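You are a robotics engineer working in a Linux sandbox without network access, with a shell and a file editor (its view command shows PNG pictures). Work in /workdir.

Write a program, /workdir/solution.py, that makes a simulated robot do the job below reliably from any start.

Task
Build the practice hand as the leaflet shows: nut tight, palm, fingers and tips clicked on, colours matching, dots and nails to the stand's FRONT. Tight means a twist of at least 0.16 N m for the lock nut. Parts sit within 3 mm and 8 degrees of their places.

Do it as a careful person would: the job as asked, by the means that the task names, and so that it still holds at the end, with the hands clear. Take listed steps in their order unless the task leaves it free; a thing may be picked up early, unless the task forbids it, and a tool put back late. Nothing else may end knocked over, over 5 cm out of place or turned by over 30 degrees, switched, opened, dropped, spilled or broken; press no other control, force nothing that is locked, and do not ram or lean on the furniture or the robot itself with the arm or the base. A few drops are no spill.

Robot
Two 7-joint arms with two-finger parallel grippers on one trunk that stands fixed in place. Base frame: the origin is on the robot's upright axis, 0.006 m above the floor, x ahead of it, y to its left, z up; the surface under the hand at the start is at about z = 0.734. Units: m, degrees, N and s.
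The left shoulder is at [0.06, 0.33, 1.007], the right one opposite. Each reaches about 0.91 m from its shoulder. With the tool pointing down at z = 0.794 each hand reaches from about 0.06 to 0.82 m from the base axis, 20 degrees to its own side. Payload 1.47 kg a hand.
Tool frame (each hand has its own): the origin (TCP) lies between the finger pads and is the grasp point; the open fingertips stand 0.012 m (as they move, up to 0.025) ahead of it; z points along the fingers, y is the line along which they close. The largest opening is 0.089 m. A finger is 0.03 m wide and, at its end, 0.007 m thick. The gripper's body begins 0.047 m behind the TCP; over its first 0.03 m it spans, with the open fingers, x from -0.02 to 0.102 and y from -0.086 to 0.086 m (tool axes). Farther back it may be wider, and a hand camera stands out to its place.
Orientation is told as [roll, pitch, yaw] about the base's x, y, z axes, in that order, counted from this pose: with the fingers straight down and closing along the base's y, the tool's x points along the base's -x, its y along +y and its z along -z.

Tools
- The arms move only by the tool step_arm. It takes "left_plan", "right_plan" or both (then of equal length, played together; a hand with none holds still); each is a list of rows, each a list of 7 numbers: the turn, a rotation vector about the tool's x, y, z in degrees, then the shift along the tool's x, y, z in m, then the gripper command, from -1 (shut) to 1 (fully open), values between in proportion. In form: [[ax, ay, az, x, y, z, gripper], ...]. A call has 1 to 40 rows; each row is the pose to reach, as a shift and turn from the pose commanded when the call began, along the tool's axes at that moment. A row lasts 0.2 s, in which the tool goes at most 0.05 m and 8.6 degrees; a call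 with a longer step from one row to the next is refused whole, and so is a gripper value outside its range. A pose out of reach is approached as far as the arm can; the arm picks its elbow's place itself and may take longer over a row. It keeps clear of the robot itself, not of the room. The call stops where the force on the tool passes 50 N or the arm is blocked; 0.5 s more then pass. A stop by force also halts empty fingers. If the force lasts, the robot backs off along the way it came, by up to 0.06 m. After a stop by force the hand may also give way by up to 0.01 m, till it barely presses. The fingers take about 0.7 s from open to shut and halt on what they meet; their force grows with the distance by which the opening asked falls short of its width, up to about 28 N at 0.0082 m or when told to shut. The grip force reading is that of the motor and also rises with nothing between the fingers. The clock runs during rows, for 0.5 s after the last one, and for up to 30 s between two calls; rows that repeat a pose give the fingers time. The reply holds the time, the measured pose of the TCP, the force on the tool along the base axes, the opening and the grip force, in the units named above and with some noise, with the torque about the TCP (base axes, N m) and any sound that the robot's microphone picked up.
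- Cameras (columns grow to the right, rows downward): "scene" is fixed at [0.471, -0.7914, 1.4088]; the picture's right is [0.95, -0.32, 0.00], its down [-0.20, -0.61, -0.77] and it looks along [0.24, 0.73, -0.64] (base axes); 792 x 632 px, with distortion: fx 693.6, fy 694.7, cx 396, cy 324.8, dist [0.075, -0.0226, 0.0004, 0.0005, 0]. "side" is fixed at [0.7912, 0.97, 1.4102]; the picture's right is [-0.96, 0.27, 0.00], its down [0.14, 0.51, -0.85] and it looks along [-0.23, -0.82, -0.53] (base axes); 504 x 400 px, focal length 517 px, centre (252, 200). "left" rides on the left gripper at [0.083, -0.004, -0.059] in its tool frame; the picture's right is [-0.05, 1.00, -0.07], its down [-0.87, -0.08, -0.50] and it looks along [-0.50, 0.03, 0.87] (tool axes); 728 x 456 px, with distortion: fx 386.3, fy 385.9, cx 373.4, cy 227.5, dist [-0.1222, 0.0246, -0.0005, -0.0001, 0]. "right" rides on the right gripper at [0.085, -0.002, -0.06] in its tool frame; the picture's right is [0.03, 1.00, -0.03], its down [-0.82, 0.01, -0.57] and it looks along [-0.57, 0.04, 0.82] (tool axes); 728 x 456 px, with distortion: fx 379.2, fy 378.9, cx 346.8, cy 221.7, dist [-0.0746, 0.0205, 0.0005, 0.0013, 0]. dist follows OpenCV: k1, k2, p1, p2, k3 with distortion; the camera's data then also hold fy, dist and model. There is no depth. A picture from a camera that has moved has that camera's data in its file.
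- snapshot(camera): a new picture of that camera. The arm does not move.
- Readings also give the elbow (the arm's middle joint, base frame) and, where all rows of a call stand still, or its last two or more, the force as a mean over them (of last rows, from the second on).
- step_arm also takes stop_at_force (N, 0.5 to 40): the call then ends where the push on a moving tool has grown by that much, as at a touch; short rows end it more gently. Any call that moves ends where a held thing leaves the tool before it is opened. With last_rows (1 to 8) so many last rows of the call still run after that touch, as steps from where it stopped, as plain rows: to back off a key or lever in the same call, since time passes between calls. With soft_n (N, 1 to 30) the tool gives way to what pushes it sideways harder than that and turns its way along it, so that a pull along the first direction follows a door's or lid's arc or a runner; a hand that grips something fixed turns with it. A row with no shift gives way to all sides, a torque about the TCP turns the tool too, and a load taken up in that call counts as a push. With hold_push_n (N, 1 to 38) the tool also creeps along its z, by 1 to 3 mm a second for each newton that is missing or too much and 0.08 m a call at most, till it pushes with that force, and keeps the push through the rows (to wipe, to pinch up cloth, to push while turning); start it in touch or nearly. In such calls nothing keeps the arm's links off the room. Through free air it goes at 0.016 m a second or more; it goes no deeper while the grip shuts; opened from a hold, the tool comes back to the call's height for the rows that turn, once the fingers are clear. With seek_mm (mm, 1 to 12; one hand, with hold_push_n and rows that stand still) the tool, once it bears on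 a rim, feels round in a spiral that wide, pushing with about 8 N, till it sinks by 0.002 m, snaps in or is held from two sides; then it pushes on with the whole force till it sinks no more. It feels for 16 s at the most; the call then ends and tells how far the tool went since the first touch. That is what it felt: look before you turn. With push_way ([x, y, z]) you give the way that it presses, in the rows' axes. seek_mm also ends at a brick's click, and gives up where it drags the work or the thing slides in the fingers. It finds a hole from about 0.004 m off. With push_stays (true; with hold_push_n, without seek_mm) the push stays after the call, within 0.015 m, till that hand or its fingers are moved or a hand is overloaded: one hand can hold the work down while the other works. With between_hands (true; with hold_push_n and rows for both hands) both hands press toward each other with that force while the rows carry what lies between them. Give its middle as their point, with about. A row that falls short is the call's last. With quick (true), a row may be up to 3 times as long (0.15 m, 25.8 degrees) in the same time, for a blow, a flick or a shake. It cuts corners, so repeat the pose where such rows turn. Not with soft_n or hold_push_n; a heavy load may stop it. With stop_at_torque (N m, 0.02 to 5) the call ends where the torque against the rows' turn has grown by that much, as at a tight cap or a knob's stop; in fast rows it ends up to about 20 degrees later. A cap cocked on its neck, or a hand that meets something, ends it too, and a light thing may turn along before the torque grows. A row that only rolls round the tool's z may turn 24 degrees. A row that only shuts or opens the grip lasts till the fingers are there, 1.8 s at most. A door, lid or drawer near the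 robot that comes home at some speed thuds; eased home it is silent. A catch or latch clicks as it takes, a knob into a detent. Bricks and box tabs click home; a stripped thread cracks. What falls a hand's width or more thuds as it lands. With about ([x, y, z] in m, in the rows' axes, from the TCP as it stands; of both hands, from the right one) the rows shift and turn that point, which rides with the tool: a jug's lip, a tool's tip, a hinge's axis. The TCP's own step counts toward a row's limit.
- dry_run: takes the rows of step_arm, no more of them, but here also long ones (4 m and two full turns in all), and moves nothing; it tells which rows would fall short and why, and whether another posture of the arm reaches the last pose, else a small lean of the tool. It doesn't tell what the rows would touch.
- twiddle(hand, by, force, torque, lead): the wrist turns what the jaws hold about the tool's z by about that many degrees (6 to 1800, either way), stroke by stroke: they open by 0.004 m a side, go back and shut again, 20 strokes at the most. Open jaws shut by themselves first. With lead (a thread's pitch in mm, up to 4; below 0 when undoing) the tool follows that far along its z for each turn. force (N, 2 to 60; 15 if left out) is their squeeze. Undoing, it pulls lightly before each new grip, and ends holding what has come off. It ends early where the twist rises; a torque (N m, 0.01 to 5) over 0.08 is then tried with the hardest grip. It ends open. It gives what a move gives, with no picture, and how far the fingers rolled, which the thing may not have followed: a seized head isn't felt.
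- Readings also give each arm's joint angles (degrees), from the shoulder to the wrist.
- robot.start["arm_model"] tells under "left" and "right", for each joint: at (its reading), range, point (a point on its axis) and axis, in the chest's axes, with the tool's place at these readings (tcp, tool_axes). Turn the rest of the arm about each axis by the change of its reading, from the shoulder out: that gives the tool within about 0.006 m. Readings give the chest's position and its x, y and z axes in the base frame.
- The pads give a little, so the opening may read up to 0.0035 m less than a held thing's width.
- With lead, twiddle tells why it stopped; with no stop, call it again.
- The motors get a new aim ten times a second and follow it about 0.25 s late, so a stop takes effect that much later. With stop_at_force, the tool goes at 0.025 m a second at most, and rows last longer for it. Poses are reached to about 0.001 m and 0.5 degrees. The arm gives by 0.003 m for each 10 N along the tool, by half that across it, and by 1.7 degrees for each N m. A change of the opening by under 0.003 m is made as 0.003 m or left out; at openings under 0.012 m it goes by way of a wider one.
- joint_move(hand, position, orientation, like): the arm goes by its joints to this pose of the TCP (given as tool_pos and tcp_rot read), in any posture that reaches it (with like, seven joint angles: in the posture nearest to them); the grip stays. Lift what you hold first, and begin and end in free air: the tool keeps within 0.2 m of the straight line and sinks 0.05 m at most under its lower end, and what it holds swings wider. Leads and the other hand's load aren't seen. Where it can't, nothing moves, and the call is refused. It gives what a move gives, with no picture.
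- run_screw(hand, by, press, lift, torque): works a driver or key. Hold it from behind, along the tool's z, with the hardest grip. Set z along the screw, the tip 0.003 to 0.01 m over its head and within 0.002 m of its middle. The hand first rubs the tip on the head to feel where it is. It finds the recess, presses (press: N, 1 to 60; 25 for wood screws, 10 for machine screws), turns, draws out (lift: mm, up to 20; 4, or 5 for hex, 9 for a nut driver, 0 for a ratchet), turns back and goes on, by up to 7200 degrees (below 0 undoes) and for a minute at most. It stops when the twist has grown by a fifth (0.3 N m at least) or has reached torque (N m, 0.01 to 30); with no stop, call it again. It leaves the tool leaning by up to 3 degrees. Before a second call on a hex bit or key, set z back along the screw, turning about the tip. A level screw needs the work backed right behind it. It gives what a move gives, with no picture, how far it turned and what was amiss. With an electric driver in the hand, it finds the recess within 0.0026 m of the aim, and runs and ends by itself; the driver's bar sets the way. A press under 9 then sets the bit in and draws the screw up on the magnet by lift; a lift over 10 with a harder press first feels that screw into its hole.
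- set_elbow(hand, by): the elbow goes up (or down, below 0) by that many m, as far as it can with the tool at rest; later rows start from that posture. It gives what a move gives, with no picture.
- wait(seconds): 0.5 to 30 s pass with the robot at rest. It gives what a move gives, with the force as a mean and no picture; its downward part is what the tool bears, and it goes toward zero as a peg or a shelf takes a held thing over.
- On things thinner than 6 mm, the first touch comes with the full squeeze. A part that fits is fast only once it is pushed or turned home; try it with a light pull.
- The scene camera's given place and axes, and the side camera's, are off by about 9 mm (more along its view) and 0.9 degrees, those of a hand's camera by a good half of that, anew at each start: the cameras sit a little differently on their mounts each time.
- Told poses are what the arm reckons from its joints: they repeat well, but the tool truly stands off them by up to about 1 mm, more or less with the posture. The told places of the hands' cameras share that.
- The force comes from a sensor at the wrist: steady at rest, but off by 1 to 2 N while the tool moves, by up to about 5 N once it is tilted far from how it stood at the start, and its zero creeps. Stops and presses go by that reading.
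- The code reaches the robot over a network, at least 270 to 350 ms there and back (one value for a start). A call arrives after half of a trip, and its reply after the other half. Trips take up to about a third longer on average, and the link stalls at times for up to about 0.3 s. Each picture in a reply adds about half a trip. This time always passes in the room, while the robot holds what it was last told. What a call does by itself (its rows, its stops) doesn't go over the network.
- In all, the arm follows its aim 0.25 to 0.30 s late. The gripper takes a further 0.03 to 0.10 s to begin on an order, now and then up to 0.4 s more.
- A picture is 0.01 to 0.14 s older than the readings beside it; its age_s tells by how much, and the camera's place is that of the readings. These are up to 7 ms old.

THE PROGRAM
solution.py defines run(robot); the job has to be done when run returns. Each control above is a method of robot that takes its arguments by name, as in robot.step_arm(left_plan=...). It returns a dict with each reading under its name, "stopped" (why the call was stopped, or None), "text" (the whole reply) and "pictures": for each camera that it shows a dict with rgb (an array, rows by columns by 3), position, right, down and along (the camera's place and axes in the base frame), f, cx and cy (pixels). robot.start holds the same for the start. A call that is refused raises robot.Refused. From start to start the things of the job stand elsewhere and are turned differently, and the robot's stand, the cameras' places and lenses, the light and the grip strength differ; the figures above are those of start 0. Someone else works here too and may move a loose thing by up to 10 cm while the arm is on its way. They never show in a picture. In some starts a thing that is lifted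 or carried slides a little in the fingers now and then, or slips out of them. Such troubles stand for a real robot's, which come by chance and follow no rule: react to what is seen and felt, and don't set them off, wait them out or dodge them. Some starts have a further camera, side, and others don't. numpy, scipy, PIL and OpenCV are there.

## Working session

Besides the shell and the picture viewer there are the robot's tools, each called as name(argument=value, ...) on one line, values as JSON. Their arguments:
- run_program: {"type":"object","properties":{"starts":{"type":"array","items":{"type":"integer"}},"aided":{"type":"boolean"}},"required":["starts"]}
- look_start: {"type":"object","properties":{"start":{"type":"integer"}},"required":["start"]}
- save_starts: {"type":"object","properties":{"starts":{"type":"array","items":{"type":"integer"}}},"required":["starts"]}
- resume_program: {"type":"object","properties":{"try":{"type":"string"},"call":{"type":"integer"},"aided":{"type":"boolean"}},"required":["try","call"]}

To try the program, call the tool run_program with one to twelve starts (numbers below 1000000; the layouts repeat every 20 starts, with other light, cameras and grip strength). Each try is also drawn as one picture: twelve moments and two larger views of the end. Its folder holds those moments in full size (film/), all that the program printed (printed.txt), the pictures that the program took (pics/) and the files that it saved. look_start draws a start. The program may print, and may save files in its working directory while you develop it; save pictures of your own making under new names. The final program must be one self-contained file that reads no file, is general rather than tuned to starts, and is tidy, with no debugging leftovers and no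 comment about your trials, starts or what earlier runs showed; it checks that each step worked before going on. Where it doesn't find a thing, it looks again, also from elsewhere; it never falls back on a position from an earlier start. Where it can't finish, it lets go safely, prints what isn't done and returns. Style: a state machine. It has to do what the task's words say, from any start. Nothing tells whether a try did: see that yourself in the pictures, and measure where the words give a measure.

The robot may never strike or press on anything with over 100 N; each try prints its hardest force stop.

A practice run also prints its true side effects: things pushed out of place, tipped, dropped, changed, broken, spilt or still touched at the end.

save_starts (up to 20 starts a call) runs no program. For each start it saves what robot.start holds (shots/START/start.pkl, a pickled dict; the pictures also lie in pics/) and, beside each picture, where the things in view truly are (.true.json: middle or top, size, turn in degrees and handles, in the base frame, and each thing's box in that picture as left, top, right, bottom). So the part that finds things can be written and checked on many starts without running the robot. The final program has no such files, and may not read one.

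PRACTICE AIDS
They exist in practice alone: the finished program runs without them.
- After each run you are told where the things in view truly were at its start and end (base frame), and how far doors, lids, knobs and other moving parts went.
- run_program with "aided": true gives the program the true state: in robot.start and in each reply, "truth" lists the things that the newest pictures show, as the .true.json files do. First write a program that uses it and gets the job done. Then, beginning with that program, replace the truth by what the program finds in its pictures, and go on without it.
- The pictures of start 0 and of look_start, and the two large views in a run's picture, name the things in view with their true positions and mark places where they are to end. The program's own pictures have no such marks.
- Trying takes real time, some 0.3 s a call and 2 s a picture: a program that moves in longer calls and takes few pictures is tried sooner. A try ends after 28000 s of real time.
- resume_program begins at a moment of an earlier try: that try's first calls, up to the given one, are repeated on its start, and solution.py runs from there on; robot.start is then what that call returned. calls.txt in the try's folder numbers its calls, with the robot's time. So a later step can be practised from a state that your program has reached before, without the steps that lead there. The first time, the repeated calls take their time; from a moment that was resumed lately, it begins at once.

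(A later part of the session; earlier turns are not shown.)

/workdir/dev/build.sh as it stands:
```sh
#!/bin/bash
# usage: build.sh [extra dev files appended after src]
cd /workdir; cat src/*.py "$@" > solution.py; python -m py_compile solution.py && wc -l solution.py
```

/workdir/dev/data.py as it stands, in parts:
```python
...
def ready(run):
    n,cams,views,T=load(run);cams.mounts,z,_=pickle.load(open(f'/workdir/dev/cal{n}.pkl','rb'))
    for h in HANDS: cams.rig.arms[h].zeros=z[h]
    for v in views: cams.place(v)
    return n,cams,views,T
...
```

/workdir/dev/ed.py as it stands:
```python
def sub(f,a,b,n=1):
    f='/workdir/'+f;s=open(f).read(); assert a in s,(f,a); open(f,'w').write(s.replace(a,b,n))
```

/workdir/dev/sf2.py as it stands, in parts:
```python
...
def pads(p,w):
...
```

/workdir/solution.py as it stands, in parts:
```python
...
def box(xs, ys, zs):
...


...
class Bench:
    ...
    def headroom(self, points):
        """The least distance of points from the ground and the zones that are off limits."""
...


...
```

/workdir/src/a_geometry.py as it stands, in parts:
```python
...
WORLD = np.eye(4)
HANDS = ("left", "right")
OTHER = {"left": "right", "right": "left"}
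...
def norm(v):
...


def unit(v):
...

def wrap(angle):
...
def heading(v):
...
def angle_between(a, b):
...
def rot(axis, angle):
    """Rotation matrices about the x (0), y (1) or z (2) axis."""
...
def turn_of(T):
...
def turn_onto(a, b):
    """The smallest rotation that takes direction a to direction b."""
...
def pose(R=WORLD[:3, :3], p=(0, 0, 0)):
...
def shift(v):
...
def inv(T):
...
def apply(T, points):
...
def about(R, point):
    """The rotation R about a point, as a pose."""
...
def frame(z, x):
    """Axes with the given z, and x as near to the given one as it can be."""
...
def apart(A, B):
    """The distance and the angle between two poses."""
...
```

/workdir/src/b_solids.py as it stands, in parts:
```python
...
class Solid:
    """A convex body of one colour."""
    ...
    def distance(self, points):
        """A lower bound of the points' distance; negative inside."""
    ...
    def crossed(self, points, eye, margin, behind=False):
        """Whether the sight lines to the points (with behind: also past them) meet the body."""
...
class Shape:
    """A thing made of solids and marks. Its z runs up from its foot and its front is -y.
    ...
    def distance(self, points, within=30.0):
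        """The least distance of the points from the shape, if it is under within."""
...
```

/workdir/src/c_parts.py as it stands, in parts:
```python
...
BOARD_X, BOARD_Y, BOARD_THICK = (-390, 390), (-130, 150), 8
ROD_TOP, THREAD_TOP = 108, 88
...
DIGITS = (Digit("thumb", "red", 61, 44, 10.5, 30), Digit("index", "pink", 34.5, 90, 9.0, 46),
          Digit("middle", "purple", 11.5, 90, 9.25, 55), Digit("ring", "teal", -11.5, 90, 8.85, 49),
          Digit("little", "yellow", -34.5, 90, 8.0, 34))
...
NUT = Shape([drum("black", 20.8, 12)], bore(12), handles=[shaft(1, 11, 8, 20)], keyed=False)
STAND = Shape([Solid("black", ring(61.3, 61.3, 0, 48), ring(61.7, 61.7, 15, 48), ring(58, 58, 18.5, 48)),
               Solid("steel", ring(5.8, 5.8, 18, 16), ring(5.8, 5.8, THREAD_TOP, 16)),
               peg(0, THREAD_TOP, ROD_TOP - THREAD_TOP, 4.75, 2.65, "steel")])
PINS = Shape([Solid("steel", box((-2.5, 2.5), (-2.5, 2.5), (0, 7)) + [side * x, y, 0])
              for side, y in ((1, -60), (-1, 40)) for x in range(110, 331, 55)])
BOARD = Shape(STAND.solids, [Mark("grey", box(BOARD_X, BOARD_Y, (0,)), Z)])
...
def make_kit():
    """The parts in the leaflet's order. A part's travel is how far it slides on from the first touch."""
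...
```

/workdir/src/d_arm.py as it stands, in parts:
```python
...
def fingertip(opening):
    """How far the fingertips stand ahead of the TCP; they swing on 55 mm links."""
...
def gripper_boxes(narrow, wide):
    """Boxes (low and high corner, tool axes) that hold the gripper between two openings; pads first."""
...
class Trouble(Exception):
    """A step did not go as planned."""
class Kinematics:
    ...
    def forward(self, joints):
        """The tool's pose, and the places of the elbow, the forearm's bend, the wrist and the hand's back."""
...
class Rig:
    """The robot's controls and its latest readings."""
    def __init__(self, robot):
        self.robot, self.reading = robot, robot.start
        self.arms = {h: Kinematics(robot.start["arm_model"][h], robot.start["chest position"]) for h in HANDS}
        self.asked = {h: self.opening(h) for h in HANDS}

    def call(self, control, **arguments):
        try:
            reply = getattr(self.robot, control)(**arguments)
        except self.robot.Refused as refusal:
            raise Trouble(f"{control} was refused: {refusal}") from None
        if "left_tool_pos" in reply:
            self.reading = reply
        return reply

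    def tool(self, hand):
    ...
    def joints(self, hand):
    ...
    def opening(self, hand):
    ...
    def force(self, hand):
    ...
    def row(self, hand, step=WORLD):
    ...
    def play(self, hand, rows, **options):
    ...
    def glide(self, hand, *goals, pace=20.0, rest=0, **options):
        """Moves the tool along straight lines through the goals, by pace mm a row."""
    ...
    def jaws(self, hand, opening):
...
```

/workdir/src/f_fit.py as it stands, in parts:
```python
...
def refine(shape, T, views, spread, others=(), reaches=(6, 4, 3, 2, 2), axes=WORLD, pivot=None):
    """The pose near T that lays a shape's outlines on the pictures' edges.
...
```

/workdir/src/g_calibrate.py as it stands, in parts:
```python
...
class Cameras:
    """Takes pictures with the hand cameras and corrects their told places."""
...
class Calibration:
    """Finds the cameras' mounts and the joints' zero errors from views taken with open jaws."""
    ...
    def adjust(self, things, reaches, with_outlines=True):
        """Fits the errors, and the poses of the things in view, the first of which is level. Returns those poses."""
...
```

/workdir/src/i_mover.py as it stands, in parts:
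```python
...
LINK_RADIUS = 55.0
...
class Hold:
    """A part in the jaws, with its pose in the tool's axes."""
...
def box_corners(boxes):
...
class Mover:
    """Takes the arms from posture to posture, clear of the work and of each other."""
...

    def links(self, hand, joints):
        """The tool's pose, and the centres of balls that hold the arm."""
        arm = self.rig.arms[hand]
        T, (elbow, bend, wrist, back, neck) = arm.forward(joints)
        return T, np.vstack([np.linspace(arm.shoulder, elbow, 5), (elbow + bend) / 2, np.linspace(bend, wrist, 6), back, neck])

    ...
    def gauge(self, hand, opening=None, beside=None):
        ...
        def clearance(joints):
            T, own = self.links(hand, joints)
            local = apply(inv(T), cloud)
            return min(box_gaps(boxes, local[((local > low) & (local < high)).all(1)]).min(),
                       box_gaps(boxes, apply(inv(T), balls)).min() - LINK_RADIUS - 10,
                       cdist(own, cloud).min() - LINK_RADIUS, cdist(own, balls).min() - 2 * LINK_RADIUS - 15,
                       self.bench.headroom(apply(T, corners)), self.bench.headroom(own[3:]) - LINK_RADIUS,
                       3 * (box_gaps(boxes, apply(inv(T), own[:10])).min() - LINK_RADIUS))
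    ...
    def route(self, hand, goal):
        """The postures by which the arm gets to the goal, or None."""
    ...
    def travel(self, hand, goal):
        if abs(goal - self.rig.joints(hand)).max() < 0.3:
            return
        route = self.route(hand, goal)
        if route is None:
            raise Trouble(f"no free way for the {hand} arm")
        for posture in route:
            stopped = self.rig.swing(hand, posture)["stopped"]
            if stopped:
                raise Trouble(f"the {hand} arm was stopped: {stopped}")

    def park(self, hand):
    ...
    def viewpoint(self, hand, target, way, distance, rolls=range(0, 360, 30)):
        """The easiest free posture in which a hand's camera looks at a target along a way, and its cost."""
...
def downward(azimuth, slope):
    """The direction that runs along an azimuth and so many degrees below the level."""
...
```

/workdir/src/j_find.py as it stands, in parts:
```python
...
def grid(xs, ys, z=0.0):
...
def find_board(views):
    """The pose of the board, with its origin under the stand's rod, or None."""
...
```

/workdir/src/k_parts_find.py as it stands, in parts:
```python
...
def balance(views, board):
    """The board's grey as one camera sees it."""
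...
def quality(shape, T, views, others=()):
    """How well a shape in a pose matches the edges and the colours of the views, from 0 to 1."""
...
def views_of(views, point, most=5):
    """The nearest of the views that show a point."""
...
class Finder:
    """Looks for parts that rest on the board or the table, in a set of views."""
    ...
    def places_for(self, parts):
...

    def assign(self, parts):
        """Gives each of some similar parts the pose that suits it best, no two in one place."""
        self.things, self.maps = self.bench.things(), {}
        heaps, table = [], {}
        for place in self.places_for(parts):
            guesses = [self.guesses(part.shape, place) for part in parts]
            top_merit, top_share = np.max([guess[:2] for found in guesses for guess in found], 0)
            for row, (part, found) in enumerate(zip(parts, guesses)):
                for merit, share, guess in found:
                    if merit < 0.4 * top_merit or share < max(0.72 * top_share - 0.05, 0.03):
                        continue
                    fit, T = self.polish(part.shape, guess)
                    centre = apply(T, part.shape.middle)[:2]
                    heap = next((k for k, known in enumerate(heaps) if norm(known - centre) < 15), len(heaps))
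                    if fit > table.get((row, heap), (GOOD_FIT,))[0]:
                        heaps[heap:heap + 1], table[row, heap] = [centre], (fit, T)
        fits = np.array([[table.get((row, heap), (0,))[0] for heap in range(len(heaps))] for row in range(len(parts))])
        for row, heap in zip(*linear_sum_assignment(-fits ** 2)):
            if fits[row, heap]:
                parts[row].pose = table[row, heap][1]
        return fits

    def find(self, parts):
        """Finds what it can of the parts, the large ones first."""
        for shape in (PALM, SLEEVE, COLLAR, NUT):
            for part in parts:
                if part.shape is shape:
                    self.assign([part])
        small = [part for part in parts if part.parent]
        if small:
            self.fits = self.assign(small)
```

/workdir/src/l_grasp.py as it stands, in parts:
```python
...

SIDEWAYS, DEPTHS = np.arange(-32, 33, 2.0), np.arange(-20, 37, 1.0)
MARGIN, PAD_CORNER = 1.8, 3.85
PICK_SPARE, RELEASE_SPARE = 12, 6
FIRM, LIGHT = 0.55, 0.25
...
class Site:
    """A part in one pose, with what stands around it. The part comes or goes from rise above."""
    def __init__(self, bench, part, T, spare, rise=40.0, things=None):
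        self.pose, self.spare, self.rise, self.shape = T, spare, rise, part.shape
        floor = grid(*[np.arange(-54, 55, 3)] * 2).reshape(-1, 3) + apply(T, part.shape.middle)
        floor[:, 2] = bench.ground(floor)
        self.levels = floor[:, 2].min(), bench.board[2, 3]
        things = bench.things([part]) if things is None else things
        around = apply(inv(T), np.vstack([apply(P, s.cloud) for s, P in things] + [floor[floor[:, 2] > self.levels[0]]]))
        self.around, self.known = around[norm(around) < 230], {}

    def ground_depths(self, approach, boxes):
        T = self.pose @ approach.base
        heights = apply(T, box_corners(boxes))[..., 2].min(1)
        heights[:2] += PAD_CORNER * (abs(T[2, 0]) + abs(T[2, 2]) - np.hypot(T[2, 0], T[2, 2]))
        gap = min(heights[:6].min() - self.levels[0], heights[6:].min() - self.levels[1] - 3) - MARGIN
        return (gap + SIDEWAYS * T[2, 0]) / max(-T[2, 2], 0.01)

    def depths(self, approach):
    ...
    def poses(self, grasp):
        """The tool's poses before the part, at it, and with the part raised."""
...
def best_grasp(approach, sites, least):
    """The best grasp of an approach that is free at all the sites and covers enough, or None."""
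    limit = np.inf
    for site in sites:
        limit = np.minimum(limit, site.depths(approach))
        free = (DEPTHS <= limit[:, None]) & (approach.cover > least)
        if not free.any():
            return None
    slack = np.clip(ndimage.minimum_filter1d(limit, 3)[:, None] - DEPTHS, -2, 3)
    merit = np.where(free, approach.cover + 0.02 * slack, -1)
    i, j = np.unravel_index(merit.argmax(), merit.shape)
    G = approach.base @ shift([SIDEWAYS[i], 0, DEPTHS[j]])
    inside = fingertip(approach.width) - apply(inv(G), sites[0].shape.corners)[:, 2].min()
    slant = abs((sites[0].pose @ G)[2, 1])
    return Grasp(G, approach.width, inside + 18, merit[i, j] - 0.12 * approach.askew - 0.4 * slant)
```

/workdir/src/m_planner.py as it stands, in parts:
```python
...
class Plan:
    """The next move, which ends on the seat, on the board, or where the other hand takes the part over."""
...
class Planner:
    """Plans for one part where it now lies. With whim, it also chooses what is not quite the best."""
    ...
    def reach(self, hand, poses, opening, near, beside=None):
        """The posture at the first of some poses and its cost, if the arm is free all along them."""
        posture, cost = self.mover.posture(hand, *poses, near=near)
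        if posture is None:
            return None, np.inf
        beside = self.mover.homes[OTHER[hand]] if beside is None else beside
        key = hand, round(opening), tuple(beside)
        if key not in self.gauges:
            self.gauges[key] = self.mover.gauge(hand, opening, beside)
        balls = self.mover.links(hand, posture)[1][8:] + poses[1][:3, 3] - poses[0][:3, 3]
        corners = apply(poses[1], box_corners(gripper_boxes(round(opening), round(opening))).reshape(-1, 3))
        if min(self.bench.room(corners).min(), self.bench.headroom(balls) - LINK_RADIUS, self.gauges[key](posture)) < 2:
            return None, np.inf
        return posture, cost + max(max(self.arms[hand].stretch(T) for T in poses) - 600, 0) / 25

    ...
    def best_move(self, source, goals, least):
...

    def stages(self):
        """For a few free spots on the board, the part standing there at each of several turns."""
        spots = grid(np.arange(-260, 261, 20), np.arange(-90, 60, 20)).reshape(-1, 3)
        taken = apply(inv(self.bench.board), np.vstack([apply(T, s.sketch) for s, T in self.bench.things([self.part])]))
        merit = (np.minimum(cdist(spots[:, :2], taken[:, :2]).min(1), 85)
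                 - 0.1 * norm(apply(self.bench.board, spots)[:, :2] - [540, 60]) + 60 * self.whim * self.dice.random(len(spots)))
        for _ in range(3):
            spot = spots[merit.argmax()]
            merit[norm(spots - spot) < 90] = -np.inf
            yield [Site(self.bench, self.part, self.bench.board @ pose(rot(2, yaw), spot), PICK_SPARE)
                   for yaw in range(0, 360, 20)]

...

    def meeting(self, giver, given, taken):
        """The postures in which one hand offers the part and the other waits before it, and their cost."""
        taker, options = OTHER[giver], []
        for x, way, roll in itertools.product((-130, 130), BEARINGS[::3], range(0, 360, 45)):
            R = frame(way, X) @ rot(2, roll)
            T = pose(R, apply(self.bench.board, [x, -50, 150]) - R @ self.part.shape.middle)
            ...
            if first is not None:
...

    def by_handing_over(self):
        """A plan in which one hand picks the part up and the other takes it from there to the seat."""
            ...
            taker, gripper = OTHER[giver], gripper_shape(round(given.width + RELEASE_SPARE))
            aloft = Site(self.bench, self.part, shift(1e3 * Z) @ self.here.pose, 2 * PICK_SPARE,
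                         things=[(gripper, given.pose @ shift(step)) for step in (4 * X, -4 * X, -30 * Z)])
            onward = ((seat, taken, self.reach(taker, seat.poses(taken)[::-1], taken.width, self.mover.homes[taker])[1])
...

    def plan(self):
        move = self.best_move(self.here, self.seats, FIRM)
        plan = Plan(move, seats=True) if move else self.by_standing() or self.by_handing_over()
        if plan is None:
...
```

View /workdir/v/m.png

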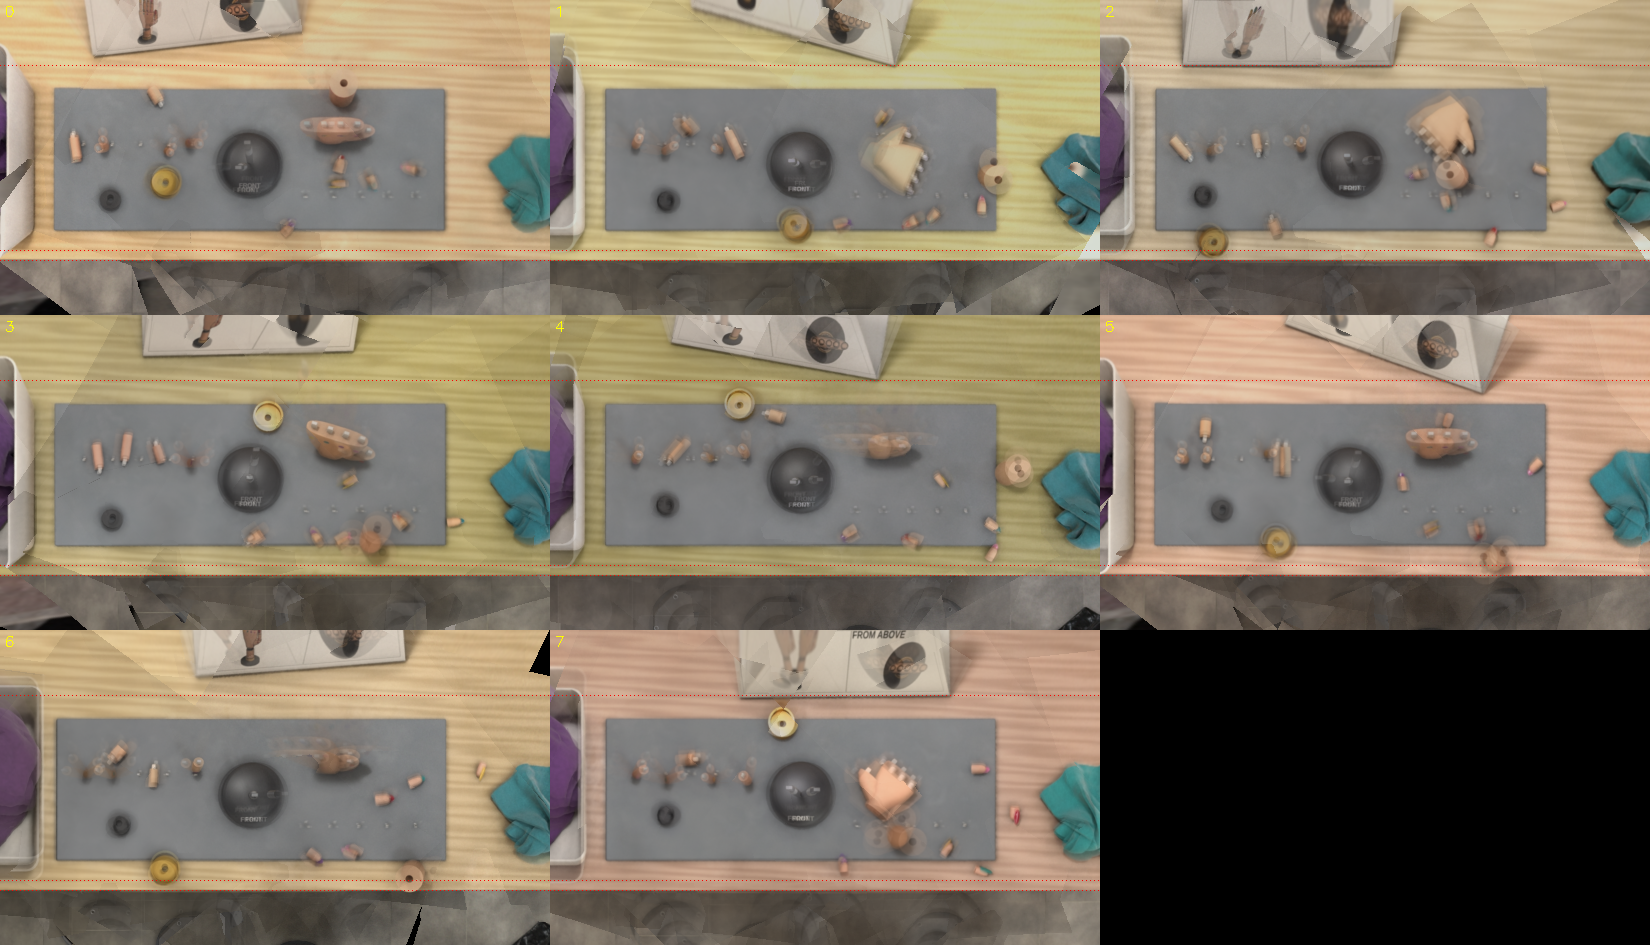

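```bash
cd /workdir && cat > src/h_bench.py <<'E'
# ---------------------------------------------------------------- the work place

def zone(*corners):
    return Solid(None, *corners)


TABLE_EDGE = BOARD_Y[0] - 61
UNSEEN = Shape([zone(box((250, 1500), (-1500, 1500), (0, 895))), zone(box((885, 1500), (-1500, 1500), (0, 1100)))])
OFF_LIMITS = Shape(dict(
    board=zone(box(BOARD_X, BOARD_Y, (-50, 0))),
    table=zone(box((-1000, 1000), (TABLE_EDGE, 900), (-700, -BOARD_THICK))),
    tub=zone(box((-900, -428), (-190, 260), (-50, 78)), box((-900, -470), (-150, 200), (145,))),
    towel=zone(box((490, 900), (-190, 200), (-50, 0)), box((540, 900), (-190, 200), (65,))),
    leaflet=zone(box((-480, 300), (177, 600), (-50, -8)), box((-480, 300), (290, 600), (320,)))).values())
TRUNK = Shape([zone(box((-200, 110), (-240, 240), (0, 1030)))])


class Bench:
    """What is known of the work place: the board, the parts and the room that the arms keep out of."""

    def __init__(self, parts):
        self.parts, self.board = parts, None

    def things(self, but=()):
        """The shapes and poses of all that stands on the table."""
        fixed = [] if self.board is None else [(STAND, self.board), (PINS, self.board)]
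        return fixed + [(p.shape, p.pose) for p in self.parts if p.pose is not None and p not in but]

    def seat(self, part):
        return (self.seat(part.parent) if part.parent else self.board) @ part.seat

    def summit(self):
        """The height of the highest point of what is built so far."""
        return max([self.board[2, 3] + ROD_TOP] + [p.pose[2, 3] + p.shape.height for p in self.parts if p.fitted])

    def ground(self, points):
        """The height of the board or the table under points."""
        x, y, _ = np.moveaxis(apply(inv(self.board), points), -1, 0)
        outside = np.max([BOARD_X[0] - x, x - BOARD_X[1], BOARD_Y[0] - y, y - BOARD_Y[1]], 0)
        return self.board[2, 3] - BOARD_THICK * (outside > 0)

    def room(self, points):
        """The least distance of points from the zones that are off limits."""
        zones = [(TRUNK, WORLD), (UNSEEN, WORLD) if self.board is None else (OFF_LIMITS, self.board)]
        return min(solid.distance(local).min() for shape, T in zones
                   for local in [apply(inv(T), points)] for solid in shape.solids)


E
python - <<'E'
import sys;sys.path.insert(0,'dev')
from ed import sub
sub('src/i_mover.py','self.bench.headroom(apply(T, corners)), self.bench.headroom(own[3:])','self.bench.room(apply(T, corners)), self.bench.room(own[3:])')
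f='src/l_grasp.py'
sub(f,'''        self.pose, self.spare, self.rise, self.shape = T, spare, rise, part.shape
''','''        self.bench, self.pose, self.spare, self.rise, self.shape = bench, T, spare, rise, part.shape
''')
sub(f,'''        self.levels = floor[:, 2].min(), bench.board[2, 3]
''','''        self.level = floor[:, 2].min()
''')
sub(f,'floor[floor[:, 2] > self.levels[0]]','floor[floor[:, 2] > self.level]')
sub(f,'''        heights = apply(T, box_corners(boxes))[..., 2].min(1)
        heights[:2] += PAD_CORNER * (abs(T[2, 0]) + abs(T[2, 2]) - np.hypot(T[2, 0], T[2, 2]))
        gap = min(heights[:6].min() - self.levels[0], heights[6:].min() - self.levels[1] - 3) - MARGIN
        return (gap + SIDEWAYS * T[2, 0]) / max(-T[2, 2], 0.01)
''','''        pads, rest = np.split(apply(T, box_corners(boxes)).reshape(-1, 3), [16])
        rest = rest[apply(inv(self.bench.board), rest + 8 * T[:3, 2])[:, 1] > TABLE_EDGE]
        rounding = PAD_CORNER * (abs(T[2, 0]) + abs(T[2, 2]) - np.hypot(T[2, 0], T[2, 2]))
        gap = min(pads[:, 2].min() + rounding - self.level, (rest[:, 2] - self.bench.ground(rest)).min(initial=1e3) - 2)
        return (gap - MARGIN + SIDEWAYS * T[2, 0]) / max(-T[2, 2], 0.01)
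''')
sub(f,"SIDEWAYS, DEPTHS = np.arange(-32, 33, 2.0), np.arange(-20, 37, 1.0)","SIDEWAYS, DEPTHS = np.arange(-32, 33.0), np.arange(-20, 37.0)")
sub(f,"minimum_filter1d(limit, 3)","minimum_filter1d(limit, 5)")
f='src/m_planner.py'
sub(f,'''        corners = apply(poses[1], box_corners(gripper_boxes(round(opening), round(opening))).reshape(-1, 3))
        if min(self.bench.room(corners).min(), self.bench.headroom(balls) - LINK_RADIUS''','''        corners = apply(poses[1], box_corners(gripper_boxes(round(opening), round(opening))[2:]))
        if min(self.bench.room(corners), self.bench.room(balls) - LINK_RADIUS''')
s=open(f).read()
a=s.index('    def stages(');b=s.index('    def meeting(')
s=s[:a]+'''    def free_spots(self, xs, ys, most):
        """Places on the board, well apart, that are clear of other things and near both arms."""
        spots = apply(self.bench.board, grid(xs, ys).reshape(-1, 3))
        taken = np.vstack([apply(T, shape.sketch) for shape, T in self.bench.things([self.part])])
        room = cdist(spots[:, :2], taken[:, :2]).min(1)
        merit = np.minimum(room, 60) - 0.06 * norm(spots[:, :2] - [400, 60]) + 60 * self.whim * self.dice.random(len(spots))
        merit[room < 14 + 0.8 * self.part.shape.radius] = -np.inf
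        for _ in range(most):
            if np.isfinite(merit.max()):
                yield spots[merit.argmax()]
                merit[norm(spots - spots[merit.argmax()]) < 70] = -np.inf

    def by_standing(self):
        """A plan that stands the part on the board so that it can be seated from there.

        Near the table's edge even a level gripper has room to do that.
        """
        options = []
        for spot in self.free_spots(range(-330, 331, 10), (-112, -104), 6):
            for yaw in range(0, 360, 20):
                site = Site(self.bench, self.part, pose(self.bench.board[:3, :3] @ rot(2, yaw), spot), PICK_SPARE)
                move = self.best_move(self.here, [site], FIRM)
                onward = move and self.best_move(site, self.seats[:1], FIRM)
                if onward:
                    options.append((move.cost + onward.cost, move))
            if any(cost < 0 for cost, _ in options):
                break
        return options and Plan(min(options, key=lambda option: option[0])[1])

    def by_moving_closer(self):
        """A plan that lays the part, as it lies, in a free place near the arms."""
        shape, R = self.part.shape, self.part.pose[:3, :3]
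        rests = [(rot(0, tilt) @ rot(2, roll))[2] for tilt, _ in shape.rests[:2] for roll in range(0, 360, 5)]
        R = R @ turn_onto(max(rests, key=lambda up: up @ R[2]), R[2])
        laid = pose(R, -R @ shape.middle * [1, 1, 0] - (shape.corners @ R[2]).min() * Z)
        for spot in self.free_spots(range(-330, 331, 10), range(round(shape.radius) - 110, 20, 10), 4):
            sites = [Site(self.bench, self.part, pose(rot(2, yaw), spot) @ laid, PICK_SPARE) for yaw in range(0, 360, 40)]
            move = norm(spot - self.part.centre) > 40 and self.best_move(self.here, sites, LIGHT)
            if move:
                return Plan(move)
        return None

'''+s[b:]
s=s.replace("self.by_standing() or self.by_handing_over()","self.by_standing() or self.by_handing_over() or self.by_moving_closer()")
s=s.replace('''            aloft = Site(self.bench, self.part, shift(1e3 * Z) @ self.here.pose, 2 * PICK_SPARE,
                         things=[(gripper, given.pose @ shift(step)) for step in (4 * X, -4 * X, -30 * Z)])''','''            held = shift(1e3 * Z) @ self.here.pose
            aloft = Site(self.bench, self.part, held, 2 * PICK_SPARE,
                         things=[(gripper, held @ given.pose @ shift(step)) for step in (5 * X, -5 * X, -30 * Z)])''')
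open(f,'w').write(s)
E
cd dev; export OMP_NUM_THREADS=1; (timeout 550 python p1.py 20 > a.txt 2>&1 &  timeout 550 python p1.py 2 > b.txt 2>&1; wait); cat a.txt b.txt
```

```text
== 20 [695.  16. 741.]
collar [560. 197.] t10: [r m0.70 th-40 ph0 c-0.8 2s]
sleeve [ 512. -295.] t6: [r m1.05 th-30 ph-60 c-2.9 1s]
nut [652. 279.] t2: [l m0.77 th20 ph160 c-2.0 1s]
palm [ 743. -162.] t0: [r m1.00 th30 ph0 c-2.4 0s]
thumb finger [787. 273.] t89: [l m0.93 th80 ph-180 c1.5 2s] [r m0.86 th15 ph-30 c-2.0 1s]
index finger [758. 342.] t0: [l m1.06 th15 ph90 c-2.3 15s] [r m1.05 th30 ph-90 c-3.4 1s]
middle finger [755. 121.] t0: [l m1.06 th45 ph90 c-2.7 9s] [l m0.96 th-50 ph10 c-1.9 1s]
ring finger [754. 287.] t0: [l m1.06 th15 ph0 c-3.2 11s] [l m0.98 th-40 ph10 c-2.4 1s]
little finger [745. 204.] t90: [l m0.98 th90 ph10 c0.1 5s] [l m0.92 th-20 ph20 c-0.6 0s]
thumb tip [ 669. -255.] t87: [r m0.69 th-75 ph-90 c-0.9 5s] [r m0.68 th-20 ph-180 c1.7 1s]
index tip [ 570. -178.] t86: [r m0.85 th80 ph90 c-0.9 4s] [l m0.78 th-35 ph10 c-0.2 0s]
middle tip [ 560. -104.] t89: [r m0.62 th-75 ph-70 c-1.1 4s] [l m0.81 th55 ph-180 c0.3 0s]
ring tip [ 699. -318.] t87: [r m0.65 th-80 ph-90 c-0.2 5s] [l m0.80 th60 ph-180 c0.5 0s]
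little tip [ 710. -443.] t94: [r m0.84 th-90 ph140 c-1.5 6s] [l m0.83 th-90 ph130 c-1.7 5s] [l m0.65 th90 ph-40 c0.1 6s] [l m0.50 th15 ph-150 c1.2 1s]
== 2 [674. 192. 747.]
collar [624. 361.] t1: [l m0.70 th-40 ph-20 c-0.9 2s]
sleeve [826.  25.] t0: [l m0.78 th30 ph-180 c0.6 0s]
nut [582. 464.] t1: [l m0.93 th0 ph120 c-3.0 1s]
palm [750.  25.] t0: [l m1.03 th60 ph-180 c-2.3 0s]
thumb finger [787. 393.] t88: [l m0.62 th-70 ph-90 c0.2 2s] [l m1.05 th-15 ph0 c-2.6 1s]
index finger [678. 539.] t90: [l m0.80 th85 ph80 c1.0 2s] [l m1.06 th-30 ph0 c-2.9 1s]
middle finger [706. 320.] t0: [l m1.05 th45 ph-180 c-2.7 1s]
ring finger [684. 484.] t0: [l m1.05 th-5 ph0 c-1.7 1s]
little finger [687. 362.] t0: [l m1.05 th20 ph-180 c-3.1 1s]
thumb tip [694.  17.] t90: [l m0.77 th90 ph90 c1.6 7s] [l m0.91 th5 ph-180 c0.2 1s]
index tip [ 695. -128.] t87: [r m0.86 th85 ph90 c-0.3 3s] [l m0.80 th-25 ph10 c-1.5 1s]
middle tip [558. 107.] t91: [r m0.80 th90 ph90 c-0.3 2s] [l m0.97 th0 ph0 c-0.8 1s]
ring tip [661. -50.] t85: [r m0.70 th-75 ph-90 c-0.8 5s] [l m0.97 th0 ph0 c-1.1 1s]
little tip [655.  20.] t91: [r m0.75 th90 ph0 c0.3 2s] [l m0.92 th0 ph-10 c-1.5 1s]
```

```bash
cd /workdir && python - <<'E'
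import sys;sys.path.insert(0,'dev')
from ed import sub
f='src/m_planner.py'
sub(f,'''                onward = move and self.best_move(site, self.seats[:1], FIRM)
                if onward:
                    options.append((move.cost + onward.cost, move))
''','''                onward = move and self.best_move(site, self.seats[:1], FIRM)
                if onward or move and self.part.pose[2, 2] < 0.9:
                    options.append((move.cost + (onward.cost if onward else 4), move))
''')
f='src/k_parts_find.py'
sub(f,'''    def assign(self, parts):
        """Gives each of some similar parts the pose that suits it best, no two in one place."""''','''    def assign(self, parts, places=None):
        """Gives each of some similar parts the pose that suits it best, no two in one place."""''')
sub(f,"for place in self.places_for(parts):","for place in places or self.places_for(parts):")
sub(f,"        return fits\n","")
sub(f,"self.fits = self.assign(small)","self.assign(small)")
s=open(f).read().rstrip('\n')+'\n\n\n';open(f,'w').write(s)
E
cat > src/n_eyes.py <<'E'
# ---------------------------------------------------------------- looking

# The views of one side of the table: how far out, the azimuth and slope of the sight line, and the camera's roll.
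SURVEY = ((0.0, -15, 52, 0), (0.4, -70, 58, 0), (1.0, -10, 65, 0), (1.0, 0, 90, -70), (0.6, 75, 66, -100), (0.0, 0, 90, 40))
SIDE = {"left": 1, "right": -1}


class Eyes:
    """Takes the hand cameras to where they can see, and keeps what is known of the parts up to date."""

    def __init__(self, mover):
        self.mover, self.rig, self.bench = mover, mover.rig, mover.bench
        self.cameras = Cameras(mover.rig)

    def visit(self, hand, options):
        """Goes to the first of some postures that can be reached. Tells whether there was one."""
        for posture, _ in options:
            if posture is not None and self.mover.route(hand, posture):
                self.mover.travel(hand, posture)
                return True
        return False

    def snap(self, hand):
        self.rig.settle()
        return self.cameras.snap(hand)

    def sweep(self, offset):
        """Views of the whole table from both hands."""
        views = []
        for hand, side in SIDE.items():
            self.mover.park(OTHER[hand])
            for out, azimuth, slope, roll in SURVEY:
                target = np.array([690, 90 + side * (60 + 270 * out), 750]) + offset
                outward = unit((target - self.rig.arms[hand].shoulder) * [1, 1, 0])
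                ways = [unit(downward(side * azimuth, slope) + lean * outward) for lean in (0, 0.2, 0.5, 1)]
                rolls = side * roll + np.array([-15, 0, 15])
                if self.visit(hand, (self.mover.viewpoint(hand, target, way, 325 / -way[2], rolls) for way in ways)):
                    views.append(self.snap(hand))
        return views

    def survey(self, offset):
        """Finds the stand, if it is not known yet, and all loose parts."""
        views, calibration = self.sweep(offset), None
        if self.bench.board is None:
            calibration = Calibration(self.cameras, views)
            board = find_board(views)
            if board is None:
                raise Trouble("the stand is not to be seen")
            self.bench.board, = calibration.adjust([(BOARD, board)], (6, 4, 3, 2))
            for hand in HANDS:
                self.cameras.greys[hand][:] = balance([view for view in views if view.hand == hand], self.bench.board)
        loose = [part for part in self.bench.parts if not part.fitted]
        for part in loose:
            part.pose = None
        Finder(self.bench, views).find(loose)
        if calibration:
            sure = [part for part in loose if part.pose is not None and self.match(part, views_of(views, part.centre)) > 0.5]
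            self.bench.board, *poses = calibration.adjust([(BOARD, self.bench.board)] + [(p.shape, p.pose) for p in sure], (3, 2))
            for part, T in zip(sure, poses):
                part.pose = T

    def match(self, part, views):
        return quality(part.shape, part.pose, views, self.bench.things([part]))

    def close_views(self, target, distance):
        """Views of a place from two sides."""
        hand = min(HANDS, key=lambda h: norm(target - self.rig.arms[h].shoulder))
        self.mover.park(OTHER[hand])
        azimuth, views = heading(target - self.rig.arms[hand].shoulder), []
        for side in (1, -1):
            options = (self.mover.viewpoint(hand, target, downward(azimuth + side * turned, slope), distance * scale)
                       for scale in (1, 1.3) for turned, slope in ((50, 48), (30, 48), (60, 65), (20, 65), (15, 35)))
            if self.visit(hand, (option for option in options if option[0] is not None and self.sees(hand, option[0], target))):
                views.append(self.snap(hand))
        return views

    def sees(self, hand, posture, target):
        """Whether no other thing hides a place from a hand's camera in a posture."""
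        eye = (self.rig.arms[hand].forward(posture)[0] @ self.cameras.mounts[hand])[:3, 3]
        return not any(solid.crossed(apply(inv(T), [target]), apply(inv(T), eye), 6)[0]
                       for shape, T in self.bench.things() if shape.distance(apply(inv(T), [target])) > 7
                       for solid in shape.solids)

    def inspect(self, part):
        """Looks closely where a part is thought to be. Tells whether it is there; if not, its pose is a new guess or None."""
        place = part.centre
        views = self.close_views(place, 160 + part.shape.radius)
        kin = [p for p in self.bench.parts if p is part or part.parent and p.parent and not p.fitted]
        before = {p: p.pose for p in kin if p is not part}
        part.pose, place[2] = None, self.bench.ground(place)
        finder = Finder(self.bench, views)
        finder.assign(kin, [place])
        mistaken = [p for p in before if p.pose is not before[p]]
        if part.pose is None and mistaken:
            part.pose = before[mistaken[0]]
            return False
        if part.pose is None:
            finder.find([part])
        return part.pose is not None and norm((part.centre - place)[:2]) < 25

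    def confirm(self, part, hand):
        """Makes sure that a part still lies before a hand, and corrects its pose."""
        views, others = [self.snap(hand)], self.bench.things([part])
        upright = part.pose[2, 2] > 0.9
        part.pose = refine(part.shape, part.pose, views, (0.5, 0.5, 4, 1, 1, 0.4) if upright else (4, 0.7, 3, 1, 1, 0.4), others,
                           (8, 5, 3, 2), pose(frame(Z, X if upright else part.pose[:3, 2])))
        if self.match(part, views) < 0.2:
            raise Trouble(f"the {part.name} is no longer where it was")

    def sight_held(self, hand, views=None, tool=None):
        """Measures how a part sits in the jaws."""
        hold, views = self.mover.holds[hand], views or [self.snap(hand)]
        tool, shape, others = self.rig.tool(hand) if tool is None else tool, hold.part.shape, self.bench.things()
        T = tool @ hold.pose
        axes = pose(frame(T[:3, 2], tool[:3, 1]))
        spread = (2, 1, 6 * shape.keyed, 0.3, 1.2, 1.2) if len(views) == 1 else (3, 2, 6 * shape.keyed, 1, 2, 2)
        fits = [refine(shape, T, views, spread, others, reaches, axes) for reaches in ((7, 5, 3, 2), (20, 14, 9, 5, 3, 2))]
        merits = np.array([quality(shape, fit, views, others) for fit in fits]) * (1, 0.9)
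        hold.pose = inv(tool) @ fits[merits.argmax()]
        return merits.max()

    def watch(self, hand, part):
        """Brings a hand's camera before the stand, where it sees a part's seat."""
        target = apply(self.bench.seat(part), part.travel * Z)
        front = heading(self.bench.board[:3, 1])
        busy = self.rig.tool(OTHER[hand])
        own = target - apply(busy, self.cameras.mounts[OTHER[hand]][:3, 3])
        ways = [downward(front + azimuth, slope) for azimuth in range(-60, 61, 20) for slope in (12, 25)]
        ways.sort(key=lambda way: abs(way @ unit(own)) + 0.3 * SIDE[hand] * way[1] + 0.01 * abs(heading(way) - front))
        return self.visit(hand, (self.mover.viewpoint(hand, target, way, distance, (-30, 0, 30, 180))
                                 for distance in (215, 260) for way in ways))

    def anchored(self, hand, part):
        """A view whose camera is placed by what it shows of the thing that a part goes on."""
        view, parent = self.snap(hand), part.parent
        shape, T = (parent.shape, parent.pose) if parent else (STAND, self.bench.board)
        others = [thing for thing in self.bench.things() if thing[0] is not shape]
        others += [(hold.part.shape, self.rig.tool(h) @ hold.pose) for h, hold in self.mover.holds.items() if hold]
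        seen = refine(shape, T, [view], (0, 0, 0, 0.7, 0.7, 0.5), others, (8, 5, 3, 2))
        view.pose = T @ inv(seen) @ view.pose
        return view

    def aim(self, hand, watched):
        """The tool's pose that puts the part in a hand on its seat, as the cameras see the two."""
        hold = self.mover.holds[hand]
        views = [self.anchored(h, hold.part) for h in [hand, OTHER[hand]][:1 + watched]]
        tool = views[0].pose @ inv(self.cameras.mounts[hand])
        self.sight_held(hand, views, tool)
        return self.rig.tool(hand) @ inv(tool) @ self.mover.tool_for(hand, self.bench.seat(hold.part))


E
cat > src/o_hands.py <<'E'
# ---------------------------------------------------------------- handling

TOUCH, PUSH = 5.0, 36.0


class Hands:
    """Picks parts up, sets them down and puts them on."""

    def __init__(self, eyes):
        self.eyes, self.mover, self.rig, self.bench = eyes, eyes.mover, eyes.rig, eyes.bench

    def feel_to(self, hand, *goals, pace=5.0, force=TOUCH):
        """Moves on till the last goal or a touch. Returns how far short of the goal the tool is."""
        self.rig.glide(hand, *goals, pace=pace, stop_at_force=force)
        self.mover.check_hold(hand)
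        return apart(self.rig.tool(hand), goals[-1])[0]

    def close_on(self, hand, part, T, grasp):
        """Goes in from before a part, which has the pose T, and grips it."""
        goal = T @ grasp.pose
        if self.feel_to(hand, goal @ shift((8 - grasp.back) * Z), goal @ shift(-4 * Z)) > 3 or self.feel_to(hand, goal, pace=1.5) > 3:
            raise Trouble(f"the jaws met something on the way to the {part.name}")
        self.rig.jaws(hand, 0)
        width = self.rig.opening(hand)
        if not 0.85 * grasp.width - 5 < width < grasp.width + 2:
            self.rig.jaws(hand, grasp.width + PICK_SPARE)
            raise Trouble(f"the jaws missed the {part.name}")
        held = inv(self.rig.tool(hand)) @ T
        held = about(turn_onto(held[:3, :3] @ grasp.pose[:3, 1], Y), np.zeros(3)) @ held
        held[1, 3] -= (held @ grasp.pose)[1, 3]
        self.mover.holds[hand], part.pose = Hold(part, held, width), None

    def pick(self, part, move):
        hand = move.hand
        self.mover.park(OTHER[hand])
        self.rig.jaws(hand, move.grasp.width + PICK_SPARE)
        self.mover.travel(hand, move.posture)
        self.eyes.confirm(part, hand)
        self.close_on(hand, part, part.pose, move.grasp)
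        self.rig.glide(hand, shift(40 * Z) @ self.rig.tool(hand), pace=10)
        self.mover.check_hold(hand)
        self.eyes.sight_held(hand)

    def release(self, hand):
        """Lets go of a part and backs off. Returns the part's pose."""
        hold, tool = self.mover.holds[hand], self.rig.tool(hand)
        corners = apply(hold.pose, hold.part.shape.corners)
        self.rig.jaws(hand, hold.width + RELEASE_SPARE + 1)
        self.mover.holds[hand] = None
        self.rig.glide(hand, tool @ shift((corners[:, 2].min() - fingertip(hold.width) - 18) * Z), pace=8)
        return tool @ hold.pose

    def carry_over(self, hand, site):
        """Brings a part above a site."""
        goal = site.pose @ inv(self.mover.holds[hand].pose)
        posture = self.mover.posture(hand, shift(site.rise * Z) @ goal, goal)[0]
        if posture is None:
            raise Trouble("the part has turned in the jaws")
        self.mover.travel(hand, posture)
        self.eyes.sight_held(hand)

    def set_down(self, hand, site):
        part = self.mover.holds[hand].part
        self.carry_over(hand, site)
        goal = site.pose @ inv(self.mover.holds[hand].pose)
        if self.feel_to(hand, shift(25 * Z) @ goal, shift(4 * Z) @ goal) > 3:
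            raise Trouble(f"something is under the {part.name}")
        self.feel_to(hand, shift(-2.5 * Z) @ goal, pace=0.6, force=2.5)
        part.pose = self.release(hand)

    def hand_over(self, plan):
        giver, taker, grasp = plan.move.hand, plan.takeover.hand, plan.takeover.grasp
        hold = self.mover.holds[giver]
        self.mover.travel(giver, plan.meeting)
        self.rig.jaws(taker, grasp.width + 2 * PICK_SPARE)
        self.mover.travel(taker, plan.takeover.posture)
        self.eyes.sight_held(giver, [self.eyes.snap(hand) for hand in HANDS])
        self.close_on(taker, hold.part, self.rig.tool(giver) @ hold.pose, grasp)
        self.release(giver)
        self.mover.park(giver)
        self.mover.check_hold(taker)

    def put_on(self, hand, site):
        part = self.mover.holds[hand].part
        self.carry_over(hand, site)
        goal = self.mover.tool_for(hand, self.bench.seat(part))
        self.feel_to(hand, shift(site.rise * Z) @ goal, shift((part.travel + 6) * Z) @ goal)
        watched = self.eyes.watch(OTHER[hand], part)
        goal = self.eyes.aim(hand, watched)
        self.feel_to(hand, shift((part.travel + 3) * Z) @ goal, pace=2)
        goal = self.eyes.aim(hand, watched)
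        self.feel_to(hand, shift((part.travel + 2) * Z) @ goal, pace=2)
        self.insert(hand, part, goal)

    def insert(self, hand, part, goal):
        for _ in range(3):
            self.feel_to(hand, shift(max(part.travel - 26, -2) * Z) @ goal, pace=1)
            left = self.rig.tool(hand)[2, 3] - goal[2, 3]
            if part.travel > 40 and left < part.travel - 25:
                self.feel_to(hand, shift(5 * Z) @ goal, force=10)
                self.feel_to(hand, shift(-4 * Z) @ goal, pace=1)
                break
            if left < 5 or part.shape is NUT and left < 15:
                break
            self.rig.play(hand, [self.rig.row(hand)] * 3, hold_push_n=10, seek_mm=3, push_way=(-goal[2, :3]).tolist())
            goal[:2, 3] = self.rig.tool(hand)[:2, 3]
        if part.shape.keyed:
            self.rig.play(hand, [self.rig.row(hand)] * 10, hold_push_n=PUSH, push_way=(-goal[2, :3]).tolist())
        self.eyes.snap(OTHER[hand])
        part.pose = self.release(hand)


E
python - <<'E'
import sys;sys.path.insert(0,'/workdir/dev')
from ed import sub
f='src/i_mover.py'
sub(f,'''            if stopped:
''','''            self.check_hold(hand)
            if stopped:
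''')
sub(f,'''    def links(self''','''    def check_hold(self, hand):
        hold = self.holds[hand]
        if hold and self.rig.opening(hand) < 0.6 * hold.width:
            self.holds[hand] = None
            raise Trouble(f"the {hold.part.name} slipped out of the jaws")

    def tool_for(self, hand, T):
        """The tool's pose that gives the held part the pose T; a round part is turned no more than need be."""
        hold = self.holds[hand]
        if not hold.part.shape.keyed:
            now = self.rig.tool(hand) @ hold.pose
            T = pose(turn_onto(now[:3, 2], T[:3, 2]) @ now[:3, :3], T[:3, 3])
        return T @ inv(hold.pose)

    def links(self''')
f='src/d_arm.py'
sub(f,'''        self.asked = {h: self.opening(h) for h in HANDS}
''','''        self.asked, self.swaying = {h: self.opening(h) for h in HANDS}, False
''')
sub(f,'''            self.reading = reply
        return reply
''','''            self.reading, self.swaying = reply, control == "joint_move"
        return reply

    def settle(self):
        if self.swaying:
            self.call("wait", seconds=0.5)
''')
E
cat > /workdir/dev/logger.py <<'E'

# ---- dev logging
import pickle as _pk, time as _tm, traceback as _tb
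_L = open('log.txt', 'w'); _S = dict(n=0, views=0, truth={}); _R = []
np.set_printoptions(precision=1, suppress=True, linewidth=200)
def LOG(*a): print(*a, file=_L, flush=True)
_NAMES = {'collar': 'wrist collar', 'sleeve': 'wrist sleeve', 'nut': 'lock nut', 'palm': 'practice palm'}
for _d in DIGITS:
    _NAMES[_d.name + ' finger'] = 'practice thumb' if _d.name == 'thumb' else f'practice {_d.name} finger'; _NAMES[_d.name + ' tip'] = f'{_d.colour} nail fingertip'
def _call(self, control, _f=Rig.call, **a):
    _S['n'] += 1
    try: r = _f(self, control, **a)
    except Trouble as e: LOG(_S['n'], 'REFUSED', e); raise
    for t in r.get('truth') or []: _S['truth'][t['name']] = t
    if control == 'snapshot': _S['pic'] = r['pictures'][a['camera']]; return r
    if control == 'wait' and a['seconds'] == 0.5: return r
    h = a.get('hand') or ('left' if 'left_plan' in a else 'right')
    opts = {k: (np.round(v, 2).tolist() if isinstance(v, (list, float)) else v) for k, v in a.items() if k not in ('hand', 'position', 'orientation', 'like', 'left_plan', 'right_plan', 'push_way', 'about')}
    extra = {k: v for k, v in r.items() if not k.startswith(('left_', 'right_', 'chest')) and k not in ('text', 'pictures', 'truth', 'time_s') and v}
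    if control == 'joint_move' and abs(self.joints(h) - a['like']).max() > 8: extra['differs'] = (self.joints(h) - a['like']).round()
    LOG(f"  {_S['n']} t{r['time_s']:.0f} {control[:5]} {h[0]}", self.tool(h)[:3, 3], 'F', self.force(h), f"Tz{r[h + '_torque'][2]:.2f} w{self.opening(h):.1f}", opts or '', extra or '')
    return r
Rig.call = _call
def _snap(self, hand, _f=Cameras.snap):
    v = _f(self, hand); v.id = _S['n']; m = _S['mover']
    rec = dict(pic=dict(_S['pic'], rgb=cv2.imencode('.png', v.rgb)[1]), hand=hand, joints=v.joints, pose=v.pose, tool=v.tool, grey=v.grey.copy(), truth=dict(_S['truth']),
               tools={h: self.rig.tool(h) for h in HANDS}, openings={h: self.rig.opening(h) for h in HANDS}, board=m.bench.board,
               parts=[(p.pose, p.fitted) for p in m.bench.parts], holds={h: x and (x.part.name, x.pose, x.width) for h, x in m.holds.items()},
               mounts=dict(self.mounts), zeros={h: self.rig.arms[h].zeros for h in HANDS}, reading={k: x for k, x in self.rig.reading.items() if k not in ('pictures', 'text', 'truth')})
    _pk.dump(rec, open(f"v{v.id:04d}.pkl", 'wb')); LOG(f'  {v.id} snap {hand}')
    return v
Cameras.snap = _snap
def _minit(self, *a, _f=Mover.__init__):
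    _f(self, *a); _S['mover'] = self
Mover.__init__ = _minit
def TRUE(part, T):
    t = _S['truth'].get(_NAMES[part.name])
    if T is None: return 'None'
    s = f"{apply(T, part.shape.middle)} tilt {angle_between(T[:3, 2], Z):.1f} yaw {heading(T[:3, 0]):.1f}"
    return s + (f" | err {apply(T, part.shape.middle) - np.array(t['centre']) * 1e3} true tilt {t['tilt']} yaw {t['yaw']}" if t else '')
def _trace(cls, name, after=None):
    f = getattr(cls, name)
    def g(self, *a, **k):
        t = _tm.process_time()
        if not after: LOG(name, *[x.name if isinstance(x, Part) else x for x in a if isinstance(x, (str, Part))])
        try: r = f(self, *a, **k)
        except Trouble as e: LOG(f'{name} TROUBLE', e); raise
        if after: LOG(f'{name} ({_tm.process_time() - t:.0f}s)', after(self, r, *a))
        return r
    setattr(cls, name, g)
def _mv(m):
    G = m.grasp.pose
    return f"{m.hand} merit {m.grasp.merit:.2f} th{angle_between(G[:3,2],-Z)*np.sign(G[2,0]+1e-9):.0f} ph{wrap(heading(G[:3,1])-90):.0f} w{m.grasp.width:.1f} cost {m.cost:.1f} to {m.goal.pose[:3, 3]}"
_trace(Planner, 'plan', lambda s, r: f"{s.part.name}: {_mv(r.move)} seats={r.seats} " + (_mv(r.takeover) if r.takeover else ''))
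_trace(Eyes, 'inspect', lambda s, r, p: f"{p.name} {r} {TRUE(p, p.pose)}")
_trace(Eyes, 'confirm', lambda s, r, p, h: f"{p.name} q{_S['q']:.2f} {TRUE(p, p.pose)}")
_trace(Eyes, 'sight_held', lambda s, r, h, *a: f"q{r:.2f} {TRUE(s.mover.holds[h].part, s.rig.tool(h) @ s.mover.holds[h].pose)} inhand {s.mover.holds[h].pose[:3, 3]}")
_trace(Eyes, 'aim', lambda s, r, h, *a: f"{r[:3, 3]} move {r[:3, 3] - s.rig.tool(h)[:3, 3]} turn {turn_of(r @ inv(s.rig.tool(h)))}")
_trace(Eyes, 'survey', lambda s, r, *a: f"board {s.bench.board[:3, 3]} {heading(s.bench.board[:3, 0]):.1f} missing {[p.name for p in s.bench.parts if p.pose is None]}")
for _n in ('pick', 'set_down', 'hand_over', 'put_on', 'release'): _trace(Hands, _n)
def _match(self, *a, _f=Eyes.match):
    _S['q'] = _f(self, *a); return _S['q']
Eyes.match = _match
E
cat > /workdir/dev/x1.py <<'E'

def run(robot):
    rig = Rig(robot); kit = make_kit(); bench = Bench(kit); mover = Mover(rig, bench); eyes = Eyes(mover); hands = Hands(eyes)
    mover.park('left')
    eyes.survey(np.zeros(3))
    try:
        for part in kit[:3]:
            for _ in range(3):
                if eyes.inspect(part): break
            for _ in range(3):
                plan = Planner(mover, part).plan()
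                hands.pick(part, plan.move)
                if plan.seats: break
                hands.set_down(plan.move.hand, plan.move.goal)
            hands.put_on(plan.move.hand, plan.move.goal)
            for h in HANDS: eyes.snap(h)
            LOG('RESULT', part.name, (inv(bench.board) @ part.pose)[:3, 3], TRUE(part, bench.seat(part)))
            part.pose, part.fitted = bench.seat(part), True
    except Trouble as e:
        print(e)
E
cd /workdir; dev/build.sh dev/logger.py dev/x1.py
```

```text
1950 solution.py
```

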